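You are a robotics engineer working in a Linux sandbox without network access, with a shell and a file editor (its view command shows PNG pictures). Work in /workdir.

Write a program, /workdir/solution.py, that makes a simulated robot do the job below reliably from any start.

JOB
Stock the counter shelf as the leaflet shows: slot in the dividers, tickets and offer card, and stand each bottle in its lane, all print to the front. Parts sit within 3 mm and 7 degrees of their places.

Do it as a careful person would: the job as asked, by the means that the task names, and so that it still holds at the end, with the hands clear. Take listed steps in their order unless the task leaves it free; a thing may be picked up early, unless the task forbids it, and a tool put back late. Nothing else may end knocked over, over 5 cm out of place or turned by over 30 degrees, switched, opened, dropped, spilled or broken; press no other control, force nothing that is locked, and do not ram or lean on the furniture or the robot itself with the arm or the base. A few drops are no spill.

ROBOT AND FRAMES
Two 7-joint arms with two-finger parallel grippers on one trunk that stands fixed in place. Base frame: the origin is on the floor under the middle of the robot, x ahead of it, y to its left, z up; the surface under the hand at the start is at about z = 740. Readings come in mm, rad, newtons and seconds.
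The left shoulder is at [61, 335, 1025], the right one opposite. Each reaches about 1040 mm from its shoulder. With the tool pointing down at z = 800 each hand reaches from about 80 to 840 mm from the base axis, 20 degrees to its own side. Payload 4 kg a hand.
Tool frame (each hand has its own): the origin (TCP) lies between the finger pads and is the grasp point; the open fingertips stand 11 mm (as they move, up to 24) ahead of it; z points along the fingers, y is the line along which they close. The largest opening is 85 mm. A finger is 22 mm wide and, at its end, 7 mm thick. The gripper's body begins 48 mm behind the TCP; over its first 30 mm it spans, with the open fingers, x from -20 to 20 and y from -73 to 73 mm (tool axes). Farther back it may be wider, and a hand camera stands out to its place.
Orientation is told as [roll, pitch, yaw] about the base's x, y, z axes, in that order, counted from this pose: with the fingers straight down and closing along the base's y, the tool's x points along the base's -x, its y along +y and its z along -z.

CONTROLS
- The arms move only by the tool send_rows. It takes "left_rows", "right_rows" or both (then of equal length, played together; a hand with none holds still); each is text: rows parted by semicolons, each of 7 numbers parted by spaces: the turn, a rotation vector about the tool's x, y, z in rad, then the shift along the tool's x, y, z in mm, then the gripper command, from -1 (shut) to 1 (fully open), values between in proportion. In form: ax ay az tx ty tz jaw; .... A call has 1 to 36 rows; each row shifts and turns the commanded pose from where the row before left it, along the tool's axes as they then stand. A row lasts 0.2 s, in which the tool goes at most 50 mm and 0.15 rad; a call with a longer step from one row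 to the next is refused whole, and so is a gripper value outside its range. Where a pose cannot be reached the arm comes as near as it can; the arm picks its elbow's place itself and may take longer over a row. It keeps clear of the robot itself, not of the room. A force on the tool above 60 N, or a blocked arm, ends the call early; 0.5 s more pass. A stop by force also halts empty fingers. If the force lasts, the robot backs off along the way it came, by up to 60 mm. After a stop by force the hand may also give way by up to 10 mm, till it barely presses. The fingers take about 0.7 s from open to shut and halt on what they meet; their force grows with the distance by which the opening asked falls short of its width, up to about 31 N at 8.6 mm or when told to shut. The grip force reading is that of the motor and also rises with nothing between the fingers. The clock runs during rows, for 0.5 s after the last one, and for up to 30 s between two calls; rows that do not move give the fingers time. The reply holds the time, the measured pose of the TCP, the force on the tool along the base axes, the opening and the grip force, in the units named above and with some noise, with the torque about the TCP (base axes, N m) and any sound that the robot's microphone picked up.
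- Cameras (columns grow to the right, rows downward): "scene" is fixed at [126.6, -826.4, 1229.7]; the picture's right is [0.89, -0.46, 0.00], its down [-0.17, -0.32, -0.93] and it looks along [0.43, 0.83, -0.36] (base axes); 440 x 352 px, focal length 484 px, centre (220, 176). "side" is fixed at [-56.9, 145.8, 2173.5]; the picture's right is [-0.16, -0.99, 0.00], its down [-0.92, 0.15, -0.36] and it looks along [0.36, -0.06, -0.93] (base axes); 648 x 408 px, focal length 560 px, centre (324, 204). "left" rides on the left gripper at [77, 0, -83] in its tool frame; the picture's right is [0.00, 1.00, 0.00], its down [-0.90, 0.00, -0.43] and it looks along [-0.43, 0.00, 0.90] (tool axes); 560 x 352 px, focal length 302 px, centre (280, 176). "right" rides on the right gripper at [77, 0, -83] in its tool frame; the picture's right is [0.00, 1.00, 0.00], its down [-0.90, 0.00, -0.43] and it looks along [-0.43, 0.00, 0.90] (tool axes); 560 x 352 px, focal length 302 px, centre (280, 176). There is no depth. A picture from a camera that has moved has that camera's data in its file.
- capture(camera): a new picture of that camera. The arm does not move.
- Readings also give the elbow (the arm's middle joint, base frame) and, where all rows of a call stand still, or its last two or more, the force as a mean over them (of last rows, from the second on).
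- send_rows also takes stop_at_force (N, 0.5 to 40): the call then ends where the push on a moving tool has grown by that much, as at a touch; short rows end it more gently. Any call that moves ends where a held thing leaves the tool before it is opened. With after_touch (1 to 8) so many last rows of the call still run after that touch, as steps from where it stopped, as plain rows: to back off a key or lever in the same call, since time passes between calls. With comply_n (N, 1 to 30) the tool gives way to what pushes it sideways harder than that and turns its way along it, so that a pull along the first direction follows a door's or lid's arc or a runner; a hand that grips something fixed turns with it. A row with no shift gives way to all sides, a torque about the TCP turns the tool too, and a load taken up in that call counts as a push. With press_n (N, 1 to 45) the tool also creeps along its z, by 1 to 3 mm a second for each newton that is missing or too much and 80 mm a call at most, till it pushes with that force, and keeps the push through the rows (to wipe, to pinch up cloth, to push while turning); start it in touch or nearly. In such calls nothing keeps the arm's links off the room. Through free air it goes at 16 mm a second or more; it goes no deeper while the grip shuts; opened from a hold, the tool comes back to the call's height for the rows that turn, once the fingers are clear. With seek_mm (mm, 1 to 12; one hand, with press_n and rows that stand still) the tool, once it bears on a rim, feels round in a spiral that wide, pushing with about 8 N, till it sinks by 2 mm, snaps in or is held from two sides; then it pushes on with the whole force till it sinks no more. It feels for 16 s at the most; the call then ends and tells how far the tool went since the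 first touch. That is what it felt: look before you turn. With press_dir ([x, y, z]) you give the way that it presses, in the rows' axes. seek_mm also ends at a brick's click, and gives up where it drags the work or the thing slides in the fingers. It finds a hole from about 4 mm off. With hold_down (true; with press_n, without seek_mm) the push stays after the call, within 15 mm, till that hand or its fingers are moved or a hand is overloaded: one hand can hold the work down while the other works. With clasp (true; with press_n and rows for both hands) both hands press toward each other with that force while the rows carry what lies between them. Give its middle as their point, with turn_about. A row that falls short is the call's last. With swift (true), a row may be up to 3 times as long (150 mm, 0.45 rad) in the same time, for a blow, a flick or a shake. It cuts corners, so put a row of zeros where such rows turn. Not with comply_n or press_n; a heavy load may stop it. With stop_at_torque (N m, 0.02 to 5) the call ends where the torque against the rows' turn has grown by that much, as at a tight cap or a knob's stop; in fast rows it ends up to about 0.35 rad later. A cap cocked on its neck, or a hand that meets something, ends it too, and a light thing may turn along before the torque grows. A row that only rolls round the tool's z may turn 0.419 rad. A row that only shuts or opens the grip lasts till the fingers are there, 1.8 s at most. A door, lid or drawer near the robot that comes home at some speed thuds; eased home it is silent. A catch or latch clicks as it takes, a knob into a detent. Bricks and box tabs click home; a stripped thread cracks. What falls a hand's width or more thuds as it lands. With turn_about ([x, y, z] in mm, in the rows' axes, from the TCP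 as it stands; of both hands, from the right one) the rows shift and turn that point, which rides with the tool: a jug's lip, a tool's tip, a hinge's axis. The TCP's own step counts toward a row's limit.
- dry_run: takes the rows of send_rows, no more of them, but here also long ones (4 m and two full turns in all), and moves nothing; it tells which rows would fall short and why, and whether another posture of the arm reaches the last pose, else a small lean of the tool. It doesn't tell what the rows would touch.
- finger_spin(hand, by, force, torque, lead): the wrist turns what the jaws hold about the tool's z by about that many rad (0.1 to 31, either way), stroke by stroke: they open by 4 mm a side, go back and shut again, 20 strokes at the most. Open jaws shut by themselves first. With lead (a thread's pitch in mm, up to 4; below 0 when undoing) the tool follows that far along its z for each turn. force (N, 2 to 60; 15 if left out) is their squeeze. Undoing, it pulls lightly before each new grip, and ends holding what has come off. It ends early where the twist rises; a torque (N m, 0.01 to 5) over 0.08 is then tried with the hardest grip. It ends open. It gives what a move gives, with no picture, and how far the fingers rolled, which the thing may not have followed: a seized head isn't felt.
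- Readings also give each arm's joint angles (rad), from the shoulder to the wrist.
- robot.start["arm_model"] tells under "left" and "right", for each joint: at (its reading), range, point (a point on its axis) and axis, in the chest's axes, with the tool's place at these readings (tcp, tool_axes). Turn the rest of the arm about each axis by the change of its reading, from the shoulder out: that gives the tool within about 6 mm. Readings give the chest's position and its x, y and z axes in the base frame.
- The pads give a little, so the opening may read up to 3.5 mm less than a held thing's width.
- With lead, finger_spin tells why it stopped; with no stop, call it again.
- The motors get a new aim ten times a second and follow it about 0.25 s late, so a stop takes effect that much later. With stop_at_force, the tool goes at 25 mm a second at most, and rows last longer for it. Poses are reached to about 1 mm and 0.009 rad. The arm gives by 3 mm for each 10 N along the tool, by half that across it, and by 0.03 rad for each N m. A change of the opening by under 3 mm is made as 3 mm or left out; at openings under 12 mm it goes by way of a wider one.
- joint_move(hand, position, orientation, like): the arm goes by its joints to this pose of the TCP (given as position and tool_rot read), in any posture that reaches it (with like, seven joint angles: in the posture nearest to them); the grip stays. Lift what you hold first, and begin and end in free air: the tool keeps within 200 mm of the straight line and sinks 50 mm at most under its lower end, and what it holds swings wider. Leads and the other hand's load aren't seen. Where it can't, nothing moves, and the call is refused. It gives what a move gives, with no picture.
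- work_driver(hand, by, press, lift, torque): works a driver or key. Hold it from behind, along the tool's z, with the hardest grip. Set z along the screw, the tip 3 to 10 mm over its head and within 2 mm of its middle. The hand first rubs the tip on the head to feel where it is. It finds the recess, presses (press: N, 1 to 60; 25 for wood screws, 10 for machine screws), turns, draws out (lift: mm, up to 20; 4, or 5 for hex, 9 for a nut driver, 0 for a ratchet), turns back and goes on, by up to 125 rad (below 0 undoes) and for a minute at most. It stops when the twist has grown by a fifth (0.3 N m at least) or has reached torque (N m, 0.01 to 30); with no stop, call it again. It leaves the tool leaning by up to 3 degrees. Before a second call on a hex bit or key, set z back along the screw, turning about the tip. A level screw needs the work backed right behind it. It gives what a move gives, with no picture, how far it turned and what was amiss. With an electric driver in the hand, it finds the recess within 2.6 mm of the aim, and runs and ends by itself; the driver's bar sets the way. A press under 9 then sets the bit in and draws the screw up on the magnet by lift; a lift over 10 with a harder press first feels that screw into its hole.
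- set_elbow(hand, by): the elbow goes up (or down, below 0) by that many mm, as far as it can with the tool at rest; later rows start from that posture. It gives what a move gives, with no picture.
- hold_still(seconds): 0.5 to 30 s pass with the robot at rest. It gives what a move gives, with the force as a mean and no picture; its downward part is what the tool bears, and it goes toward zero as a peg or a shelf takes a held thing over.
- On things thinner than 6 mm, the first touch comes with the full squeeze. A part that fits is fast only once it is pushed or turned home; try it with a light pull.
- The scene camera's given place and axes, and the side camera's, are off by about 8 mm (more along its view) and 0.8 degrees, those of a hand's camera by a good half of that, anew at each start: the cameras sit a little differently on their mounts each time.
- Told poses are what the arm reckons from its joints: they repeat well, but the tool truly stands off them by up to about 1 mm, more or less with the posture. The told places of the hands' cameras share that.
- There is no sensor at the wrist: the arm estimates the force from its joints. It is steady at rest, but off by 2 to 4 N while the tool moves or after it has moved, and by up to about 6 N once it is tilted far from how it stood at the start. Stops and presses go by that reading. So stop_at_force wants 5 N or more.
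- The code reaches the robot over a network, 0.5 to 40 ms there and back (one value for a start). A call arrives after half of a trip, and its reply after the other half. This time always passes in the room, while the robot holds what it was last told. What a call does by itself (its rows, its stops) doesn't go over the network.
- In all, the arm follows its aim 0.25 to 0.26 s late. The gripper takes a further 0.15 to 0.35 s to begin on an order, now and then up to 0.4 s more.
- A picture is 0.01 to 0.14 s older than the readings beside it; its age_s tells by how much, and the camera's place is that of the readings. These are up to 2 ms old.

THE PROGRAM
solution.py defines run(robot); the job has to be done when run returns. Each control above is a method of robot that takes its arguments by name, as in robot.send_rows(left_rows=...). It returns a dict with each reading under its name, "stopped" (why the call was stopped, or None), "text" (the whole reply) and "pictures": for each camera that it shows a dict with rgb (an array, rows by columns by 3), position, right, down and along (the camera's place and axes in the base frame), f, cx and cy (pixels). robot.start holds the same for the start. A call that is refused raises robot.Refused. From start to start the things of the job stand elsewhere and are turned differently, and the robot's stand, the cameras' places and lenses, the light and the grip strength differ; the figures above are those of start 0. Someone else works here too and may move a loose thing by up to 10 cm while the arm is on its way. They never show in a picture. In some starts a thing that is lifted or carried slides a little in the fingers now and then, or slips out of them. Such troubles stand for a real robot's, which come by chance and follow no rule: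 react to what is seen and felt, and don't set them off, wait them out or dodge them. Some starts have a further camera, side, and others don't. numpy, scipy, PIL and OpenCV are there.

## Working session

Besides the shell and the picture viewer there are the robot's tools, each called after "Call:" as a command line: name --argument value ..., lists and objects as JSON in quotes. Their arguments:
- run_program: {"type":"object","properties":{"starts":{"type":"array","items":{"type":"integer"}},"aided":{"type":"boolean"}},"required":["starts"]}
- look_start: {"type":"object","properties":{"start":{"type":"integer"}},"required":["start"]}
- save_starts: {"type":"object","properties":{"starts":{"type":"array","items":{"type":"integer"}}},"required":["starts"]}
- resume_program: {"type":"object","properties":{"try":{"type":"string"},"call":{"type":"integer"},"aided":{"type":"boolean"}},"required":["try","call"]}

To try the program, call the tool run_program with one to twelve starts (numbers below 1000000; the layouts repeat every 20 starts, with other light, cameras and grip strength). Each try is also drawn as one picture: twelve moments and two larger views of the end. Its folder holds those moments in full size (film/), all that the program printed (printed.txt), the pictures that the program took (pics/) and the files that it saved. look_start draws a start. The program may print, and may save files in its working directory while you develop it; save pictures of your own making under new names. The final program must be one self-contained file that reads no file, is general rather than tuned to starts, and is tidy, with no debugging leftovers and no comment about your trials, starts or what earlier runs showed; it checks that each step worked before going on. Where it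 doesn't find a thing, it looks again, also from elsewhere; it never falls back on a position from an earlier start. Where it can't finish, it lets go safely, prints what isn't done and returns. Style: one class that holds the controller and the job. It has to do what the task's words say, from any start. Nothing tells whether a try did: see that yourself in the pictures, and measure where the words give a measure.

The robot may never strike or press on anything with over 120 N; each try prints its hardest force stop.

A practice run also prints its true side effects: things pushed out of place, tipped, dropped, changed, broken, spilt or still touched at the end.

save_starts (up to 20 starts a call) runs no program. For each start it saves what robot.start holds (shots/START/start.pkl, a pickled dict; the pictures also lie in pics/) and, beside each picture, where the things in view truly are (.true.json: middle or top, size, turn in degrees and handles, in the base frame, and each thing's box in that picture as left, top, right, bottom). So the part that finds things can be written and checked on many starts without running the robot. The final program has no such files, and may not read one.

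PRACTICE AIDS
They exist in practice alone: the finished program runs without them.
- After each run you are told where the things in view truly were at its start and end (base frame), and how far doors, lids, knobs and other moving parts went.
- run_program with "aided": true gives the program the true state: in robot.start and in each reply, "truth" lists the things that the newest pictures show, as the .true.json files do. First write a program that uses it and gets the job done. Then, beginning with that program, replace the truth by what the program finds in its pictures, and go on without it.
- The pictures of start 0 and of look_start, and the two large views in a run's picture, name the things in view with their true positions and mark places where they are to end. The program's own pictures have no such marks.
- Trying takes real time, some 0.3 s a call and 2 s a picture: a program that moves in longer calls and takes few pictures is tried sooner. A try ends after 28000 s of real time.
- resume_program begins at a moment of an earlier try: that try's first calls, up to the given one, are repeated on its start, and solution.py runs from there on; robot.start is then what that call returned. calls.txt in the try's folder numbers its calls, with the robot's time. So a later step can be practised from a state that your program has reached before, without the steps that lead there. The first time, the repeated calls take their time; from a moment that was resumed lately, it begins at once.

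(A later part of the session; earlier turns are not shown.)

```bash
cd /workdir && cat src/b_see.py
```

```text
    # ---------------------------------------------------------------- models and pictures

    def add(self, name, kind, solids, colour=None):
        """A thing that is not yet found. Its pose counts from its base: a thing, a hand or None."""
        thing = Record(name=name, kind=kind, colour=colour, solids=solids, pose=None, base=None,
                       origin=None, lost_at=np.array([500., 0.]), proof=0., misses=0)
        self.things.append(thing)
        return thing

    def where(self, thing):
        return thing.pose if thing.base is None else self.where(thing.base) @ thing.pose

    def attach(self, thing, base):
        pose = self.where(thing)
        thing.base, thing.pose = base, pose if base is None else inv(self.where(base)) @ pose

    def lose(self, part):
        if part.pose is not None:
            part.lost_at = (self.where(part) @ middle_of(part.kind))[:2, 3]
        part.base = part.pose = None

    def found(self):
        return [thing for thing in self.things if thing.pose is not None and (thing.base is None or thing.base.pose is not None)]

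    def carried(self, thing):
        return [other for other in self.things if other.base is thing and other.pose is not None]

    def look(self, hand):
        return self.make_view(hand, self.robot.capture(camera=hand.name)["pictures"][hand.name])

    def make_view(self, hand, picture):
        pose = np.eye(4)
        pose[:3, :3] = Rotation.from_matrix(np.array([picture[k] for k in ("right", "down", "along")]).T).as_matrix()
        pose[:3, 3] = picture["position"]
        view = Record(pose=pose, mount=hand.mount, f=picture["f"], centre=np.array([picture["cx"], picture["cy"]]) - .5,
                      rgb=np.asarray(picture["rgb"], np.float32) * hand.gain)
        view.nearness = view.usual = np.zeros(view.rgb.shape[:2], np.float32)
        view.hidden = self.cover(view, hand_solids(round(hand.opening)), hand.pose, 9)
        return view

    @staticmethod
    def pixels(view, points):
        """Where points in the camera's frame lie in its picture."""
        return points[..., :2] / np.maximum(points[..., 2:], 1) * view.f + view.centre

    def seen_from(self, view, pose):
        return inv(view.pose @ view.mount.pose) @ pose

    def cover(self, view, solids, pose, margin=1):
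        """The mask of the pixels that these solids cover."""
        mask = np.zeros(view.rgb.shape[:2], np.uint8)
        for part in solids:
            points = apply(self.seen_from(view, pose), part.points)
            if points[:, 2].mean() > 20:
                cv2.fillConvexPoly(mask, cv2.convexHull(self.pixels(view, points).round().astype(np.int32)), 1)
        return cv2.dilate(mask, np.ones((margin, margin), np.uint8)) > 0

    def trace(self, view, pixels):
        """Inverse depth (0 for none) and colour of the models at bundles of pixels, shaped (n, k, 2)."""
        flat = ((pixels - view.centre) / view.f).astype(np.float32)
        rays, low, high = np.dstack([flat, np.ones_like(flat[..., 0])]), flat.min(1), flat.max(1)
        nearness, colour = np.zeros(rays.shape[:2]), np.zeros(rays.shape)
        for thing in self.found():
            pose, up = self.seen_from(view, self.where(thing)), self.where(thing)[2, :3]
            for part in thing.solids:
                corners = apply(pose, part.points)
                corners = corners[:, :2] / np.maximum(corners[:, 2:], 1)
                near = np.flatnonzero(((high > corners.min(0)) & (low < corners.max(0))).all(1))
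                planes = part.planes @ inv(pose) if len(near) else np.zeros((0, 4))
                front = planes[:, 3] > 0
                if not front.any():
                    continue
                slopes = (-planes[:, :3] / planes[:, 3:]).astype(np.float32)
                entries = rays[near] @ slopes[front].T
                entry = entries.min(2)
                i, k = np.nonzero(entry > np.maximum(nearness[near], (rays[near] @ slopes[~front].T).max(2)))
                light = .6 + .4 * np.maximum(part.planes[front, :3] @ up, 0)
                nearness[near[i], k] = entry[i, k]
                colour[near[i], k] = light[entries[i, k].argmin(1), None] * part.colour
        return nearness, colour

    def colours_at(self, view, thing, points):
        """The picture's colours at those of the thing's surface points that can be seen."""
        points = apply(self.seen_from(view, self.where(thing)), np.array(points, float))
        pixels = self.pixels(view, points)
        keep = (abs(pixels - view.centre) < view.centre - 1).all(1)
        keep &= self.trace(view, pixels[:, None])[0][:, 0] * (points[:, 2] - 1.5) < 1
        cells = tuple(pixels[keep].round().astype(int).T[::-1])
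        return view.rgb[cells][~view.hidden[cells]]

    # ---------------------------------------------------------------- finding things by colour

    def explain(self, view, sought):
        """Notes how near the known things are at each pixel, and how much it looks like them, the table or the floor.

        Returns a blurred map of where the sought colour stands out from all these.
        """
        rows, columns = view.hidden.shape
        nearness, colour = self.trace(view, np.mgrid[:columns, :rows].T.reshape(-1, np.gcd(columns, 16), 2))
        shades, like = colour.sum(2).round().reshape(rows, columns), np.float32(likeness(view.rgb, sought, .3))
        view.nearness = cv2.erode(np.float32(nearness).reshape(rows, columns), None)
        view.usual = 8 * cv2.blur(like ** 2 * (shades == 0), (151, 151)) ** 2 * (shades == 0)
        for shade in np.unique(shades):
            seen = view.rgb[shades == shade]
            view.usual[shades == shade] += likeness(seen, np.divide(np.median(seen, axis=0) if shade else TOP, .8))
        return cv2.blur(like ** 2 / (like + view.usual + 1e-6), (21, 21))

    def search(self, thing, views, guesses, spread):
        """Distinct poses near the guesses where the colours of the thing and its parts fit best, and their scores."""
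        spots = np.float32(surface_spots(thing.solids + [solid(apply(other.pose, part.points), part.colour)
                                                         for other in self.carried(thing) for part in other.solids], 300, self.rng))
        colours, group = np.unique(spots[:, 6:], axis=0, return_inverse=True)
        members, maps, tumbled = np.eye(len(colours), dtype=np.float32)[group.ravel()], [], spread is ANYHOW
        for view in views:
            hidden = view.hidden.copy()
            for other in self.found():
                if other is not thing and other.kind == "bottle":
                    hidden |= self.cover(view, other.solids, self.where(other))
            rgb = cv2.GaussianBlur(view.rgb, (0, 0), .8)
            layers = np.float32([likeness(rgb, colour, .3 * tumbled) for colour in colours])
            layers = [*(layers ** 2 / (layers + view.usual + 1e-6)), np.where(hidden, 1, view.nearness)]
            maps.append(np.pad(layers, ((0, 0), (1, 1), (1, 1)), constant_values=1))

        def score(poses, count):
            """A resting thing has to show each of its colours; a tumbled one has to fill its outline in each view."""
            total, seen, filled = 0, 0, np.minimum(apply(poses, spots[:24, :3])[..., 2].min(1) + 4 - self.table, 0) / 10
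            for view, layers in zip(views, maps):
                relative = np.float32(self.seen_from(view, poses))
                points = apply(relative, spots[:count, :3])
                depth = np.maximum(points[..., 2], 10)
                facing = -(spots[:count, 3:6] @ relative[:, :3, :3].transpose(0, 2, 1) * points).sum(2) / depth
                column, row = np.clip(self.pixels(view, points) + 1.5, 0, np.array(layers.shape[:0:-1]) - 1).astype(int).T
                areas = np.maximum(facing, 0) * (layers[-1, row.T, column.T] * (depth - 3) < 1)
                values, shown = layers[group.ravel()[:count], row.T, column.T], areas > .25
                gain = ((values - .25) * areas).mean(1)
                filled += gain / np.sqrt(abs(gain) + .02)
                total, seen = total + values * shown @ members[:count], seen + shown @ members[:count]
            return filled if tumbled else (seen * np.log((.03 + total / (seen + 1e-6)) / .22)).sum(1) / count

        def distinct(poses, scores, count):
            probes, left, kept = apply(poses, spots[:12, :3]), scores.copy(), []
            while len(kept) < count and left.max() > -np.inf:
                kept.append(left.argmax())
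                left[norm(probes - probes[kept[-1]], axis=2).max(1) < 2 * spread[:3].max()] = -np.inf
            return poses[kept], scores[kept]

        scores = np.concatenate([score(guesses[k:k + 10000], 24) for k in range(0, len(guesses), 10000)])
        poses = guesses[np.argsort(-scores)[:2000]]
        poses, scores = distinct(poses, score(poses, 120), 24)
        rounds = 24 if tumbled else 7
        for size, count in zip(np.geomspace(1.1, .18, rounds), np.geomspace(20, 6, rounds)):
            steps = self.rng.normal(size=(len(poses), 24, 6)) * spread * size
            steps[:, 0] = 0
            trials = poses[:, None] @ frame(steps[..., :3], steps[..., 3:])
            scores = score(trials.reshape(-1, 4, 4), 300).reshape(len(poses), -1)
            poses, scores = distinct(trials[np.arange(len(poses)), scores.argmax(1)], scores.max(1), count)
        return poses, scores

    # ---------------------------------------------------------------- measuring things by their edges

    def outline(self, view, thing, margin):
        """Points on the thing's visible edges in the camera's frame, and the edges' normals in the picture."""
        pose = self.seen_from(view, self.where(thing))
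        ends = []
        for part in thing.solids:
            one, two = (part.planes @ inv(pose)[:, 3] > 0)[part.faces.T]
            ends.append(part.points[part.edges[(one != two) | (one & two & part.sharp)]])
        ends = apply(pose, np.concatenate(ends))
        lengths = norm(np.diff(ends[..., :2] / np.maximum(ends[..., 2:], 80), axis=1)[:, 0], axis=1) * view.f
        marks = np.arange(1, lengths.sum(), max(3, lengths.sum() / 2500))
        k = np.searchsorted(lengths.cumsum(), marks)
        along = ends[k, 1] - ends[k, 0]
        points = ends[k, 1] - along * ((lengths.cumsum()[k] - marks) / lengths[k])[:, None]
        pixels = self.pixels(view, points)
        normals = unit(self.pixels(view, points + .01 * along) - pixels)[:, ::-1] * (1, -1)
        keep = (points[:, 2] > 30) & (abs(pixels - view.centre) < view.centre - margin).all(1)
        keep[keep] = ~view.hidden[tuple(pixels[keep].round().astype(int).T[::-1])]
        keep[keep] = self.trace(view, pixels[keep, None])[0][:, 0] * (points[keep, 2] - .6) < 1
        return points[keep], normals[keep]

    def match(self, view, thing, scale):
        """Slides the colour profile that is expected across each edge over the picture, up to 3 * scale pixels.

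        Returns the edge points, their normals, the shifts that fit best and their weights.
        """
        points, normals = self.outline(view, thing, 4 * scale + 2)
        if len(points) == 0:
            return points, normals, np.zeros(0), np.zeros(0)
        across = self.pixels(view, points)[:, None] + normals[:, None] * (np.arange(28) - 13.5)[:, None] * scale / 2
        rgb = cv2.GaussianBlur(view.rgb, (0, 0), .6 * scale) if scale > 1 else view.rgb
        beside = normals[:, None, ::-1] * (scale, -scale)
        seen = np.mean([cv2.remap(rgb, np.float32(across + k * beside), None, cv2.INTER_CUBIC, borderMode=cv2.BORDER_REPLICATE)
                        for k in (-1, 0, 1)], axis=0)
        nearness, expected = self.trace(view, across[:, 6:-6])
        behind = np.repeat(np.stack([seen[:, 2:6].mean(1), seen[:, -6:-2].mean(1)], 1), 8, axis=1)
        expected = np.where(nearness[..., None] > 0, expected, behind)
        # A vivid colour is told by its hue, as its brightness depends much on the light.
        own = np.where(nearness[:, 7:8] > nearness[:, 8:9], expected[:, 7], expected[:, 8])
        muting = np.eye(3) - np.einsum("n,ni,nk->nik", .85 * (np.ptp(own, axis=1) > 88), unit(own), unit(own))
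        seen, expected = seen @ muting, expected @ muting
        telling = (abs(expected[:, 7] - expected[:, 8]).max(1) > 18) & (nearness[:, 7:9].max(1) > 0)
        wanted = gaussian_filter1d(np.diff(expected[telling], axis=1), 1.6, axis=1)
        slopes = gaussian_filter1d(np.diff(seen[telling], axis=1), .75, axis=1)
        windows = np.lib.stride_tricks.sliding_window_view(slopes, 15, axis=1)
        focus = np.exp(-.5 * (np.arange(-7, 8) / 4.4) ** 2)
        power = np.einsum("nkc,k->n", wanted ** 2, focus)[:, None]
        contrast = np.einsum("nsck,k->ns", windows ** 2, focus)
        fits = np.einsum("nsck,nkc,k->ns", windows, wanted, focus) / np.sqrt(power * (contrast + .05 * power + 6))
        rows, best = np.arange(len(fits)), fits[:, 1:-1].argmax(1) + 1
        before, peak, after = (fits[rows, best + k] for k in (-1, 0, 1))
        shifts = (best - 6 + .5 * (before - after) / np.minimum(before - 2 * peak + after, -1e-3)) * scale / 2
        weights = np.clip((peak - .55) / .35, 0, 1) * (peak >= np.maximum(before, after))
        return points[telling], normals[telling], shifts, weights

    def fit(self, views, things, free, scales=(3, 2, 1, 1)):
        """Adjusts the free poses (of things, views or camera mounts, each with its uncertainty) to the edges.

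        Returns, for each view, how many edge points are met and how many were looked for, and the share that is met
        of those edges that tell where the first free pose is, in the direction between its x and y where this is least.
        """
        stiffness = np.concatenate([spread for _, spread in free]) ** -2.
        moved = np.zeros(len(stiffness))
        for scale in scales:
            found = []
            for (number, view), thing in product(enumerate(views), things):
                points, normals, shifts, weights = self.match(view, thing, scale)
                pulls = np.c_[normals, -(normals * points[:, :2]).sum(1) / points[:, 2]] * view.f / points[:, 2:]
                slopes = np.zeros((len(points), len(free), 6))
                for k, (block, _) in enumerate(free):
                    if block is view or block is view.mount:
                        slopes[:, k] = -np.c_[pulls, np.cross(points, pulls)]
                    elif block is thing or block is thing.base:
                        back = inv(self.seen_from(view, self.where(block)))
                        turned = pulls @ back[:3, :3].T
                        slopes[:, k] = np.c_[turned, np.cross(apply(back, points), turned)]
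                found.append((slopes.reshape(len(points), len(moved)), shifts, weights, np.full(len(points), number)))
            slopes, shifts, weights, numbers = map(np.concatenate, zip(*found))
            step = np.zeros(len(moved))
            for width in (3, 2, 1.5, 1, .7, .5, .5):
                trust = weights / (1 + ((slopes @ step - shifts) / (width * scale)) ** 2) / scale ** 2
                step = np.linalg.solve(slopes.T * trust @ slopes + np.diag(stiffness),
                                       slopes.T @ (trust * shifts) - stiffness * moved)
            moved += step
            for (block, _), change in zip(free, step.reshape(-1, 6)):
                block.pose = block.pose @ frame(change[:3], change[3:])
        met = (weights > 0) & (abs(slopes @ step - shifts) < 1)
        own, known = slopes[:, :2], np.diag(4 * stiffness[:2])
        backing = eigvalsh(own.T * met @ own + known, own.T @ own + known)[0]
        return np.bincount(numbers, met, len(views)), np.bincount(numbers, minlength=len(views)), backing
```

```bash
cd /workdir && cat src/c_move.py
```

```text
    # ---------------------------------------------------------------- moving

    def other(self, hand):
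        return self.hands[hand is self.hands[0]]

    def read(self, reply):
        for hand in self.hands:
            turn = Rotation.from_euler("xyz", reply[hand.name + "_tool_rot"]).as_rotvec()
            hand.pose = frame(reply[hand.name + "_position"], turn) @ DOWN
            hand.opening = float(np.clip(reply[hand.name + "_grip_width"], 0, 85))
            hand.elbow = reply[hand.name + "_elbow"] - hand.shoulder

    @staticmethod
    def rows(hand, poses):
        steps = inv(np.concatenate([[hand.pose], poses[:-1]])) @ poses
        return [" ".join(f"{value:.5f}" for value in (*turn_of(step), *step[:3, 3], hand.jaw)) for step in steps]

    def play(self, hand, poses, **guard):
        """Moves the tool through the poses, one a row. Returns why it was stopped, if it was."""
        rows = self.rows(hand, np.array(poses))
        for k in range(0, len(rows), 36):
            reply = self.robot.send_rows(**{hand.name + "_rows": ";".join(rows[k:k + 36])}, **guard)
            self.read(reply)
            if hand.load and (hand.opening < hand.hold.least or "left the tool" in str(reply["stopped"])):
                self.lose(hand.load)
                hand.load = None
                raise RuntimeError(f"the {hand.name} hand has lost its part")
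            if reply["stopped"]:
                return reply["stopped"]
        return None

    def move(self, hand, poses):
        stopped = self.play(hand, [*poses, poses[-1]])
        if stopped:
            raise RuntimeError(f"the {hand.name} hand was stopped: {stopped}")
        distance, angle = apart(hand.pose, poses[-1])
        if distance > 12 or angle > .06:
            raise RuntimeError(f"the {hand.name} hand fell short by {distance:.0f} mm")

    def shift(self, hand, goal, step=20):
        self.move(hand, between(hand.pose, goal, step))

    def line_up(self, hand, goal):
        """A short straight move, corrected by the measured pose."""
        for _ in range(3):
            distance, angle = apart(hand.pose, goal)
            if distance < .4 and angle < .004:
                return
            self.shift(hand, goal)

    def set_jaws(self, hand, opening):
        if hand.jaw != opening / 42.5 - 1:
            hand.jaw = opening / 42.5 - 1
            self.play(hand, [hand.pose])

    def close(self, hand):
        """Shuts the fingers. Returns whether they halt on something of the width that is expected."""
        self.set_jaws(hand, hand.hold.shut)
        return hand.hold.least < hand.opening < hand.hold.most

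    def raise_elbow(self, hand):
        """Brings an elbow that has swung aside back up, where the planning expects it."""
        line = unit(hand.pose[:3, 3] - WRIST * hand.pose[:3, 2] - hand.shoulder)
        out = hand.elbow - hand.elbow @ line * line
        sag = norm(out) * norm(line[:2]) - out[2]
        if sag > 45:
            with suppress(self.robot.Refused):
                self.read(self.robot.set_elbow(hand=hand.name, by=float(sag - 5)))

    def reachable(self, hand, poses):
        """Asks the robot whether the arm can follow the poses."""
        chosen = np.unique(np.linspace(0, len(poses) - 1, 30).round().astype(int))
        try:
            reply = self.robot.dry_run(**{hand.name + "_rows": ";".join(self.rows(hand, poses[chosen]))})
        except self.robot.Refused:
            return False
        return "would fall short" not in reply["text"]

    # ---------------------------------------------------------------- planning

    @staticmethod
    def strain(hand, poses):
        """How near the arm, elbow up, is to a limit at each pose (1 is at it), and the angle of its last joint."""
        tool = poses[:, :3, 2]
        wrist = poses[:, :3, 3] - WRIST * tool - hand.shoulder
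        reach, line = norm(wrist, axis=1), unit(wrist)
        hinge = unit(np.cross(UP, line))
        out = unit(np.cross(line, hinge) + .25 * hand.side * hinge)
        along = (reach ** 2 + UPPER_ARM ** 2 - FOREARM ** 2) / (2 * reach)
        fore = unit(wrist - along[:, None] * line - np.sqrt(np.maximum(UPPER_ARM ** 2 - along ** 2, 0))[:, None] * out)
        x, y, z = np.einsum("ni,nik->kn", fore, poses[:, :3, :3])
        bend, twist = np.arccos(np.clip(z, -1, 1)), np.arctan2(y, x)
        roll = np.arccos(np.clip((unit(np.cross(fore, tool)) * np.cross(out, line)).sum(1), -1, 1))
        return np.max([(reach - 560) / 172, (340 - reach) / 80, (abs(twist) - 1.6) / 1.4, (bend - 1.5) / .52, (.7 - bend) / .5,
                       (roll - 1.6) / 1.1, (180 - wrist[:, 0]) / 120, 0 * reach], axis=0), twist

    def relief(self, margin, floor, without=None):
        """A height map, in cells of 2 mm, of what stands on the table, grown by the margin."""
        heights = np.full((1000, 600), self.table + floor, np.float32)
        solids = [apply(self.where(thing), part.points) for thing in self.standing() if thing is not without for part in thing.solids]
        for points in sorted(solids, key=lambda points: points[:, 2].max()):
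            cells = (points[:, :2] / 2 + (0, 500)).round().astype(np.int32)
            cv2.fillConvexPoly(heights, cv2.convexHull(cells), max(points[:, 2].max(), self.table + floor))
        return cv2.dilate(heights, cv2.getStructuringElement(cv2.MORPH_ELLIPSE, (margin | 1, margin | 1))) + margin / 2

    def standing(self):
        return [thing for thing in self.found() if all(thing is not hand.load for hand in self.hands)]

    @staticmethod
    def above(heights, points):
        column, row = np.moveaxis(np.clip(points[..., :2] / 2 + (.5, 500.5), 0, (599, 999)).astype(int), -1, 0)
        return points[..., 2] > heights[row, column]

    def clear(self, heights, poses, points):
        return self.above(heights, apply(poses, points)).all()

    @staticmethod
    def body(opening, load=None, held=None):
        """Points on the hand, and on the load that it holds at the pose held, in the tool's frame."""
        points = hand_skin(round(opening))
        return points if load is None else np.concatenate([points, apply(held, vertices(load))])

    def bulk(self, hand):
        return self.body(hand.opening, hand.load, hand.load and hand.load.pose)

    def ceiling(self):
        """A height that is over everything, wherever on the table it may stand."""
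        return max([self.table + POST_TOP] + [self.where(card)[2, 3] + PINCH for card in self.standing() if card.kind == "card"]) + 12

    def aloft(self, poses, points):
        """The poses, raised till these points are at the ceiling or over it."""
        lack = self.ceiling() - apply(poses, points)[..., 2].min(-1)
        return frame(np.maximum(lack, 0)[..., None] * UP) @ poses

    def routes(self, hand, start, goal, points):
        """Yields ways up, across and down that suit the arm, short ones first; on some the tool turns, leaning or upright, at a stop between."""
        first, last = self.aloft(np.array([start, goal]), points)
        stops = self.rng.uniform((260, -520), (600, 520), (40, 2))
        stops = sorted(stops, key=lambda stop: norm(stop - first[:2, 3]) + norm(stop - last[:2, 3]))
        ways = [[first, *(frame((*stop, pose[2, 3]), yaw_of(pose) * UP) @ DOWN if upright else frame((*(stop - pose[:2, 3]), 0)) @ pose
                          for pose in (first, last)), last] for stop, upright in product(stops, (False, True))]
        limit = max(1, self.strain(hand, np.array([start, first]))[0].max() + .05)
        for way, long_way in product([[first, last]] + ways, (False, True)):
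            across = np.concatenate([between(*way[k:k + 2], 40, long_way and 2 * k + 2 == len(way)) for k in range(len(way) - 1)])
            poses = np.concatenate([between(start, first, 30), self.aloft(across, points), between(last, goal, 30)])
            strain, twist = self.strain(hand, poses)
            if strain.max() < limit and abs(np.diff(twist)).max() < 1:
                yield poses

    def passes(self, hand, poses):
        """Whether the hand keeps well away from the other one, if that holds a part out."""
        other = self.other(hand)
        if other.load is None:
            return True
        points = apply(inv(other.pose) @ poses, self.bulk(hand)[::4])
        return outside(hand_solids(round(other.opening)), points, 25) and outside(other.load.solids, apply(inv(other.load.pose), points), 25)

    def travel(self, hand, goal, parking=False):
        """Takes the hand, with what it holds, to the goal. The other hand, if it is empty, makes room first."""
        if not (parking or self.other(hand).load):
            self.park(self.other(hand))
        hand.parked = False
        distance, angle = apart(hand.pose, goal)
        if distance < 10 and angle < .2:
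            return self.shift(hand, goal)
        for afresh in (False,) if parking else (False, True):
            if afresh:
                self.park(hand)
            hand.parked = False
            for poses in islice(self.routes(hand, hand.pose, goal, self.bulk(hand)), 8):
                if self.passes(hand, poses) and self.reachable(hand, poses):
                    self.move(hand, poses)
                    return self.raise_elbow(hand)
        raise RuntimeError(f"the {hand.name} hand finds no way")

    def park(self, hand):
        """Takes the hand aside, and its arm into the posture that the planning counts on."""
        if hand.parked:
            return
        place, yaw = [330, 520 * hand.side, float(self.table + 320)], 100 * DEG * hand.side
        with suppress(RuntimeError):
            self.travel(hand, frame(place, yaw * UP) @ DOWN, parking=True)
        self.shift(hand, raised(self.aloft(raised(hand.pose, -50), self.bulk(hand)), 50))
        try:
            self.read(self.robot.joint_move(hand=hand.name, position=place, orientation=[0, 0, yaw], like=POSTURE))
        except self.robot.Refused as refusal:
            raise RuntimeError(f"the {hand.name} hand cannot make room") from refusal
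        hand.parked = True

    def meet(self, holder, poses, opening):
        """Holds the part out where the other hand can get to the first of these poses in its frame that is free.

        Brings that hand there, but for the last 140 mm along its fingers, and returns the pose.
        """
        part, guest = holder.load, self.other(holder)
        back = frame(-np.outer((0, 20, 45, 80, 140), UP))
        for pose in poses:
            ways = np.concatenate([part.pose @ pose @ back, inv(back) @ part.pose @ pose])
            if ways[0, 2, 2] < .3 and all(outside(hand_solids(round(width)), apply(ways, self.body(own)), 3)
                                          for width, own in product((holder.opening, holder.hold.gap), (opening, 0))):
                break
        else:
            raise RuntimeError(f"the {holder.name} hand covers the {part.name}")
        points = np.concatenate([apply(inv(part.pose), self.bulk(holder)), apply(pose @ back[::4], self.body(opening)).reshape(-1, 3)])
        places = frame(self.rng.uniform((400, -60, 0), (560, 60, 0), (6000, 3)), Rotation.random(6000, self.rng).as_rotvec())
        places = raised(self.aloft(places, points[ConvexHull(points).vertices]), 15)
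        tools = places @ inv(part.pose)
        costs = sum(3 * self.strain(hand, own)[0] ** 3 + own[:, :3, 2] @ (-.2, hand.side, .5)
                    for hand, own in ((holder, tools), (holder, tools @ back[-1]), (guest, places @ pose), (guest, places @ pose @ back[-1])))
        self.travel(holder, tools[np.argmin(costs - 6 * (part.kind == "bottle") * places[:, 2, 2])])
        self.set_jaws(guest, opening)
        self.travel(guest, self.where(part) @ pose @ back[-1])
        return pose

    def view_from(self, hand, point, distance, heading, lean=0.):
        """Takes a picture of the point from at least this far, with the tool turned and leaning forward much as asked."""
        leans = [(0, 0, 0)] + [(size * np.cos(a), size * np.sin(a), 0) for size in (.3, .6) for a in np.arange(8) * np.pi / 4]
        turns = frame(turn=np.outer(heading + np.arange(24) * 15 * DEG, UP))
        poses = (turns[:, None] @ frame(turn=leans) @ DOWN).reshape(-1, 4, 4)
        poses[:, :3, 3] = point - poses[:, :3, :3] @ (CAMERA + distance * SIGHT)
        steepness = -poses[:, 2, :3] @ SIGHT
        poses = poses @ frame(np.outer((poses - self.aloft(poses, self.bulk(hand)))[:, 2, 3] / steepness, SIGHT))
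        wanted, strain = turns[0] @ frame(turn=(0, -lean, 0)) @ DOWN, self.strain(hand, poses)[0]
        costs = (2 * strain ** 3 + 9 * (strain > .85) + 3 * np.maximum(.72 - steepness, 0)
                 + 1.5 * (1 - poses[:, :3, 1] @ wanted[:3, 1]) + 1.5 * norm(poses[:, :3, 2] - wanted[:3, 2], axis=1))
        if hand.load is not None:
            costs += 8 * np.maximum(.75 - (poses @ hand.load.pose)[:, 2, 2], 0)
        self.travel(hand, poses[costs.argmin()])
        return self.look(hand)

    def roomy(self, grips, part, places, margin=2, setbacks=(0,)):
        """Yields the grips, the cheapest first, for which there is room at the part's places, also this far back along the fingers."""
        low, high, back = self.relief(margin, 0, part), self.relief(8, 40, part), frame(-np.outer(setbacks, UP))
        for grip in sorted(grips, key=lambda grip: grip.cost):
            tools, points = np.array(places)[:, None] @ grip.pose @ back, self.body(grip.hold.gap)
            if self.clear(low, tools, points[points[:, 2] >= -40]) and self.clear(high, tools, points[points[:, 2] < -40]):
                yield grip

    def choices(self, part, source, goal, hold):
        """Yields grips, the easiest first, with which a hand can take the part at source and hold it at goal."""
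        lifts = [raised(end, KINDS[part.kind].drop + (40 if lying(end) else self.ceiling() - end[2, 3])) for end in (source, goal)]
        stations = np.array([source, goal, *lifts])[:, None] @ hold.poses
        ends, grips = stations[:2], []
        # The fingers close about level, and only a steep tool may reach in from behind, where the leaflet stands.
        fits = ((abs(ends[..., 2, 1]) < .13) & (ends[..., 2, 2] < .1) & ((ends[..., 2, 2] < -.8) | (ends[..., 0, 2] > -.2))).all(0)
        for hand in self.hands:
            strain = self.strain(hand, stations.reshape(-1, 4, 4))[0].reshape(4, -1).max(0)
            costs = hold.costs + strain ** 3 + .1 * hand.parked + self.rng.uniform(0, .3 * part.misses, len(strain))
            grips += [Record(hand=hand, hold=hold, pose=hold.poses[k], cost=costs[k]) for k in np.flatnonzero(fits & (strain < .92))]
        return self.roomy(grips, part, [source, goal])

    def access(self, part, holds):
        """An easy grip with which a hand gets at a stray part along its fingers, or None."""
        grips = []
        for hold, hand in product(holds, self.hands):
            tools = part.pose @ hold.poses
            strain = np.maximum(*(self.strain(hand, raised(tools, by))[0] for by in (0, 220)))
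            before = (tools @ frame(-WRIST * UP))[:, 0, 3] < self.shelf.pose[0, 3] + 60
            costs = hold.costs + strain ** 3 + tools[:, 2, 2] + self.rng.uniform(0, .15, len(tools))
            grips += [Record(hand=hand, hold=hold, pose=hold.poses[k], cost=costs[k])
                      for k in np.flatnonzero((strain < .9) & (tools[:, 2, 2] < np.where(before, -.5, -.8)))]
        return next(chain(*(self.roomy(grips, part, [part.pose], margin, (2 + margin / 2, 15, 30, 45)) for margin in (4, 2, 0))), None)

    def plan(self, part, source, goal):
        """A grip with which the part can be carried from source to goal, or None."""
        for grip in islice(self.choices(part, source, goal, usual_hold(part.kind, lying(source))), 8):
            points = self.body(grip.hold.gap, part, inv(grip.pose))
            if any(True for _ in self.routes(grip.hand, source @ grip.pose, goal @ grip.pose, points)):
                return grip
        return None
```

```bash
cd /workdir && sed -n 1,330p src/d_job.py
```

```text
    # ---------------------------------------------------------------- knowing where things are

    def measure(self, thing, views, spread, scales=(3, 2, 1, 1), also=(), share=.38):
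        """Fits the thing, with what it carries, to the views.

        Returns how many more edge points are met than are needed, or 0 for a poor fit, which leaves its pose as it was.
        """
        before = thing.pose
        met, tried, backing = self.fit(views, [thing] + self.carried(thing), [(thing, spread), *also], scales)
        share, least = (share, .15) if thing.kind in KINDS else (share * .8 ** self.false_alarms, .28 * .6 ** self.false_alarms)
        surplus = max(met.sum() - share * tried.sum() - 6, 0) * (backing > least)
        if not surplus:
            thing.pose = before
        return surplus

    def best_fit(self, thing, views, candidates, also=()):
        """Measures the thing from each candidate, a pose with its spread, and keeps the best fit if there is a good one."""
        blocks = [thing] + [block for block, _ in also]
        best, before = 25, [block.pose for block in blocks]
        outcome = before
        for guess, spread in candidates:
            for block, pose in zip(blocks, before):
                block.pose = pose
            thing.pose = guess if thing.base is None else inv(self.where(thing.base)) @ guess
            surplus = self.measure(thing, views, spread + (1, 1, 1, 0, 0, 0), (4, 3, 2, 1, 1), also)
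            if surplus > best:
                best, outcome = 1.08 * surplus, [block.pose for block in blocks]
        for block, pose in zip(blocks, outcome):
            block.pose = pose
        return outcome is not before

    def detect(self, thing, views, searches, also=()):
        """Looks for the thing by its colours, then by its edges. Each search is a stack of guessed poses and their spread."""
        hits = [(score, pose, spread) for guesses, spread in searches
                for pose, score in zip(*self.search(thing, views, guesses, spread)) if score > 0]
        candidates = [hit[1:] for hit in sorted(hits, key=lambda hit: -hit[0])[:5]]
        if thing.kind not in KINDS:  # colours tell little about where the shelf or the rack stands along its length
            candidates += [(pose @ frame((0, by, 0)), spread) for pose, spread in candidates[:1] for by in (-48, -32, -16, 16, 32, 48)]
        return self.best_fit(thing, views, candidates, also)

    def scatter(self, posture, centre, size, turn=np.pi, count=50000):
        """A search for a thing that rests on the table in this posture."""
        places = np.c_[centre + self.rng.uniform(-1, 1, (count, 2)) * size, np.full(count, self.table)]
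        return frame(places, np.outer(self.rng.uniform(-turn, turn, count), UP)) @ posture, resting(posture, 8, .12, 1.2)

    def pinpoint(self, part, views, centre):
        """Looks for a part that has fallen near this place and may lie in any way. Returns the poses that are found."""
        part.pose = None
        places, odds = (*centre, self.table) + self.rng.uniform((-200, -200, 0), (200, 200, 100), (400000, 3)), 1
        for view in views:
            pixels = self.pixels(view, apply(self.seen_from(view, np.eye(4)), places))
            odds = odds * (.01 + map_coordinates(self.explain(view, part.solids[0].colour), pixels.T[::-1], float, order=0))
        places = self.rng.choice(places, 100000, p=odds / odds.sum())
        searches = [(frame(places, Rotation.random(len(places), self.rng).as_rotvec()) @ inv(middle_of(part.kind)), ANYHOW)]
        searches += [self.scatter(posture, centre, 250) for posture in postures() if part.kind == "bottle"]
        return [part.pose for search in searches if self.detect(part, views, [search])]

    def orient(self, part, views, guesses, also=()):
        """Measures the part near the guessed poses, and settles which way round it is as far as its print shows."""
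        return self.best_fit(part, views, [(guess @ flip, ANYHOW) for guess in guesses for flip in flips(part.kind)], also)

    def locate(self, part):
        """Finds a stray part, ever farther from where it was lost, and then once more from close by."""
        leads = [] if part.pose is None else [self.where(part)]
        self.lose(part)
        for scope in range(10):
            centre, views = np.clip(part.lost_at + self.rng.uniform(-scope, scope, 2) * (25, 60), (330, -430), (700, 430)), []
            for _ in range(2):
                hand, part.pose = self.hands[int(centre[1] < 0)], None
                self.set_jaws(hand, 85)
                views += self.views_of(hand, centre, 330, (-10, 65, 140))
                for stand in (self.shelf, self.rack):
                    if norm(stand.pose[:2, 3] - centre) < 280:
                        self.follow(stand, hand, *views)
                if not self.orient(part, views, leads + self.pinpoint(part, views, centre)):
                    break
                centre = part.lost_at = (part.pose @ middle_of(part.kind))[:2, 3]
                leads = [part.pose]
            else:
                return
        raise TimeoutError(f"the {part.name} is nowhere to be seen")

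    def find_bottles(self, views, centre, size):
        """Looks for the missing bottles, standing or lying, and once more when their neighbours are known."""
        for _ in range(2):
            absent, progress = set(), False
            for bottle in self.things:
                if bottle.kind != "bottle" or bottle.pose is not None or bottle.colour in absent:
                    continue
                if self.detect(bottle, views, [self.scatter(posture, centre, size) for posture in postures()]):
                    bottle.proof, progress = 0, True
                    if lying(bottle.pose):
                        self.best_fit(bottle, views, [(pose, resting(pose, 4, .05)) for pose in bottle.pose @ flips("bottle")])
                    self.read_label(bottle, views)
                else:
                    absent.add(bottle.colour)
            if not progress:
                return

    def read_label(self, bottle, views):
        """Adds up the proof that the label with the dark bands is where the model has it; else turns the model round."""
        for view, side in product(views, (-1, 1)):
            eye = inv(self.seen_from(view, self.where(bottle)))[:3, 3] + (0, 0, CAP - 80)
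            facing = side * eye[0] / norm(eye) - .27
            if facing > 0:
                band, middle = (self.colours_at(view, bottle, [(side * (depth - y * y / 150), y, z - CAP)
                                                               for y in range(-12, 13, 3) for z in heights]).sum(1)
                                for depth, heights in ((16.8, (84, 88, 92)), (16.3, (52, 58, 64, 70))))
                if min(len(band), len(middle)) > 16:
                    ratio = np.percentile(band, 30) / np.percentile(middle, 65)
                    bottle.proof += side * np.clip(ratio - .72, -.2, .2) * facing * 300 / norm(eye)
        if bottle.proof < 0:
            bottle.pose, bottle.proof = bottle.pose @ frame(turn=np.pi * UP), -bottle.proof
            return False
        return True

    def views_of(self, hand, point, distance=400, turns=(0, 100)):
        """Pictures of the place, from sides that vary from call to call."""
        heading = self.rng.uniform(10, 70)
        return [self.view_from(hand, (*point, self.table), distance, (heading + turn) * DEG * hand.side) for turn in turns]

    def recount(self, hand, point):
        """Finds the loose bottles about this place anew."""
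        views = self.views_of(hand, point)
        for bottle in self.found():
            if (bottle.kind == "bottle" and bottle.base is None and norm(bottle.pose[:2, 3] - point) < 330
                    and not self.measure(bottle, views, resting(bottle.pose, 3, .1))):
                bottle.pose, bottle.lost_at = None, point
        self.find_bottles(views, point, 300)

    def level(self, stand):
        stand.pose = frame((*stand.pose[:2, 3], self.table), yaw_of(stand.pose) * UP)

    def follow(self, stand, hand, *views):
        """Measures the shelf or the rack. Returns whether it was in the views; if not, it is found from elsewhere."""
        self.level(stand)
        last, posture = stand.pose[:2, 3], frame(turn=turn_of(stand.pose))
        if self.measure(stand, views, resting(posture, 3, .02, .1)) and norm(stand.pose[:2, 3] - last) < 4:
            return True
        for attempt in range(3):
            if self.detect(stand, self.views_of(hand, last), [self.scatter(posture, last, 120 + 60 * attempt, .6)]):
                self.false_alarms = self.false_alarms + 1 if norm(stand.pose[:2, 3] - last) < 2 else 0
                return False
        raise RuntimeError(f"the {stand.name} is nowhere to be seen")

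    def follow_part(self, part, hand, view, turn=.1):
        """Measures a resting bottle, or what a flat part stands in. Returns whether it was in the view, much as expected."""
        if part.base is not None and not self.follow(part.base, hand, view):
            return False
        if part.kind in PLATES:
            return True
        if any(self.measure(part, [view], resting(part.pose, 3, doubt, .03 if part.base else .7)) for doubt in sorted({turn, .1})):
            return self.read_label(part, [view])
        self.attach(part, None)
        self.recount(hand, part.pose[:2, 3])
        return False

    def stands_in(self, hand, part, seat):
        """Whether the flat part is seen to stand in the seat, from one side or another. If not, it counts as lost."""
        part.base, part.pose = seat.base, seat.pose
        for turn in (0, np.pi, .6):
            view = self.face(hand, part, turn)
            if self.follow(seat.base, hand, view) and self.measure(part, [view], np.array([.3, 1.5, .6, .002, .02, .002]), share=.24):
                return True
        self.lose(part)
        return False

    def face(self, hand, part, turn=0., lean=.3):
        """A picture of a standing part from before or behind it, whichever suits the arm, or else turned by more."""
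        pose = self.where(part)
        heading = ((yaw_of(pose) * hand.side + np.pi / 4) % np.pi - np.pi / 4 + turn) * hand.side
        return self.view_from(hand, pose[:3, 3] + PINCH * UP, 190, heading, lean)

    def survey(self, attempt):
        """Finds the shelf and the rack, calibrates the hand cameras on them, and finds the parts."""
        self.shelf.pose, self.rack.pose, views = None, None, []
        for hand in self.hands:
            hand.gain, hand.mount.pose, own = np.float32(1), np.eye(4), []
            for x, y, distance, heading, lean in ((480, 320, 440, 45, 0), (500, 300, 420, 150, 0), (470, 60, 400, 170, 0),
                                                  (470, 20, 400, 95, .3), (470, 0, 400, 15, 0)):
                x, y = (x, y) + self.rng.uniform(-40, 40, 2) * min(attempt, 2)
                own.append(self.view_from(hand, (x, y * hand.side, self.table), distance, heading * DEG * hand.side, lean))
            self.balance(hand, own)
            views += own
        free = [(hand.mount, np.array([4, 4, 6, .009, .009, .009])) for hand in self.hands]
        for stand in (self.shelf, self.rack):
            if not self.detect(stand, views[2:5] + views[7::2], [self.scatter(np.eye(4), (520, 0), 300, count=80000)], free):
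                raise RuntimeError(f"the {stand.name} is not to be seen")
            self.level(stand)
        free += [(stand, resting(stand.pose, 8, .1)) for stand in (self.shelf, self.rack)]
        free += [(view, np.array([.7, .7, .7, .001, .001, .001])) for view in views]
        met, tried, _ = self.fit(views, self.found(), free, (4, 3, 2, 1, 1))
        if (met < .4 * tried - 30).any():
            raise RuntimeError("the pictures of the shelf and the rack do not agree")
        self.table = self.shelf.pose[2, 3]
        self.read_rack(views)
        for hand, own in zip(self.hands, (views[:3], views[5:8])):
            self.find_bottles(own, (520, 340 * hand.side), (300, 280))
        for bottle in self.found():
            if bottle.kind == "bottle":
                self.read_label(bottle, views[3:5] + views[8:])
        for hand in self.hands[::-1] * 3:
            if len(self.found()) < len(self.things):
                self.recount(hand, self.beside(hand))
        return True

    def beside(self, hand):
        """A place on this hand's side of the shelf, varying from call to call."""
        return self.shelf.pose[:2, 3] + self.rng.uniform((-100, 240), (20, 400)) * (1, hand.side)

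    def balance(self, hand, views):
        """Sets the camera's colour gains so that the table top, the commonest light colour on it, looks as in TOP."""
        points = np.array(list(product(range(350, 720, 8), range(-500, 500, 8), [self.table])))
        colours = []
        for view in views:
            pixels = self.pixels(view, apply(self.seen_from(view, np.eye(4)), points))
            colours.append(view.rgb[tuple(pixels[(abs(pixels - view.centre) < view.centre - 1).all(1)].astype(int).T[::-1])])
        colours = np.concatenate(colours)
        top = np.median(colours[colours.sum(1) > np.median(colours.sum(1))], axis=0)
        for _ in range(4):
            top = np.median(colours[likeness(colours, top / .8) > .6], axis=0)
        hand.gain = np.float32(TOP / top)
        for view in views:
            view.rgb *= hand.gain

    def read_rack(self, views):
        """Tells the tickets apart by the colour of their borders."""
        tickets = [thing for thing in self.things if thing.kind == "ticket"]
        rim = [(x, y, z) for y in range(-24, 25, 3) for x, z in ((0, PINCH), (-1.2, PINCH - 1.5), (1.2, PINCH - 3), (1.2, PINCH - 8))]
        colours = [np.concatenate([self.colours_at(view, ticket, rim) for view in views]) for ticket in tickets]
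        scores = [[likeness(seen, np.array(PRODUCTS[name][0]) * .85).mean() for name in LANES] for seen in colours]
        for k, lane in zip(*linear_sum_assignment(np.log(np.array(scores) + .01), maximize=True)):
            tickets[k].colour, tickets[k].solids = LANES[lane], plate_solids("ticket", PRODUCTS[LANES[lane]][0])

    # ---------------------------------------------------------------- handling parts

    def pick(self, part, grip):
        """Lines up over the part until it is seen to stay put, and grips it."""
        hand = grip.hand
        hand.hold = grip.hold
        self.set_jaws(hand, hand.hold.gap)
        for _ in range(4):
            target = self.where(part) @ grip.pose
            self.travel(hand, raised(target, 56))
            # From above, the turn of a standing bottle shows less well than it is known.
            if not self.follow_part(part, hand, self.look(hand), .1 if lying(self.where(part)) else .004):
                raise RuntimeError(f"the {part.name} is not as it was")
            if apart(target, self.where(part) @ grip.pose)[0] < 4:
                break
        target = self.where(part) @ grip.pose
        self.line_up(hand, raised(target, 28))
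        for aside in (0, 5, -5, 9, -9) if lying(self.where(part)) else (0,):  # a finger may catch on the basket's rim
            goal = target @ frame((0, aside, 0))
            start = raised(goal, hand.pose[2, 3] - goal[2, 3] + abs(aside) / 3)
            if not self.play(hand, [start, *between(start, goal, 8)], stop_at_force=9):
                break
        else:
            part.misses += 1
            self.shift(hand, raised(hand.pose, 40))
            raise RuntimeError(f"the fingers met something at the {part.name}")
        self.line_up(hand, goal)
        part.origin = Record(base=part.base, pose=part.pose)
        for step in self.steps:
            step.done &= step.part is not part
        if not self.close(hand):
            self.lose(part)
            self.retrieve(hand, part, [part.origin])
            raise RuntimeError(f"the fingers missed the {part.name}")
        hand.load, part.base, part.pose = part, hand, inv(grip.pose)

    def let_go(self, hand, base=None):
        if hand.load is not None:
            self.attach(hand.load, base)
            hand.load = None
        self.set_jaws(hand, hand.hold.gap)
        self.shift(hand, self.aloft(hand.pose, self.bulk(hand)))

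    def lower(self, hand, goal, height):
        """Lines the tool up this high over the goal and lowers it till it bears. Returns how far over the goal that is."""
        if not self.play(hand, between(hand.pose, raised(goal, height), 7), stop_at_force=8):
            self.line_up(hand, raised(goal, height))
            self.play(hand, [raised(goal, by) for by in (*range(height - 4, 4, -4), *np.arange(4, -7, -1.5))], stop_at_force=6)
        return hand.pose[2, 3] - goal[2, 3]

    @staticmethod
    def bias(seat):
        """How far to aim off the seat, to make up for where parts have come to stand in it before."""
        errors = getattr(seat, "errors", [])
        return -sum(errors, 0 * UP) / (len(errors) + .6)

    def put(self, hand, seat):
        """Carries the held part over the seat, measures from high and low, lowers the part till it bears, and lets go."""
        part, kind = hand.load, KINDS[hand.load.kind]
        asides = [(0, 0, 0), (0, 1.6, 0), (0, -1.6, 0), (1.2, 0, 0), (-1.2, 0, 0), (0, 3.2, 0), (0, -3.2, 0)]

        def over(height, across=0):
            return raised(self.where(seat) @ frame(self.bias(seat) + asides[0] + (across, 0, 0)) @ inv(part.pose), height)

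        def as_expected(distance):
            before = over(0)
            seen = seat.base is None or self.follow(seat.base, hand, self.look(hand))
            return seen and np.less(apart(before, over(0)), (distance, distance / 50)).all()

        for _ in range(len(asides) + 1):
            if not any(grip.hand is hand and norm(turn_of(part.pose @ grip.pose)) < 17 * DEG
                       for grip in self.choices(part, self.where(seat), self.where(seat), hand.hold)):
                raise RuntimeError(f"the grip on the {part.name} does not suit its place")
            self.travel(hand, self.aloft(over(kind.hover), self.bulk(hand)))
            if not as_expected(8):
                continue
            if hand.pose[2, 3] > over(kind.hover + 20)[2, 3]:
                self.line_up(hand, over(hand.pose[2, 3] - over(0)[2, 3]))
                if self.play(hand, between(hand.pose, over(kind.hover), 7), stop_at_force=8) or not as_expected(7):
                    continue
            early = self.lower(hand, over(0), kind.depth + 12)
            if early < kind.slack:
                self.let_go(hand, seat.base)
                part.pose = seat.pose
                return
            if kind.depth < 20:
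                # In so shallow a slot a part that has slid down in the fingers bears like one that missed: the rim tells.
                self.shift(hand, raised(hand.pose, kind.depth + 6))
                slid = self.lower(hand, over(kind.depth, across=4), 15)
                if slid > 2:
                    part.pose = part.pose @ frame(-slid * UP)
                if early - slid < kind.slack:
                    continue
            asides.append(asides.pop(0))
        raise RuntimeError(f"the {part.name} does not go into its place")
```

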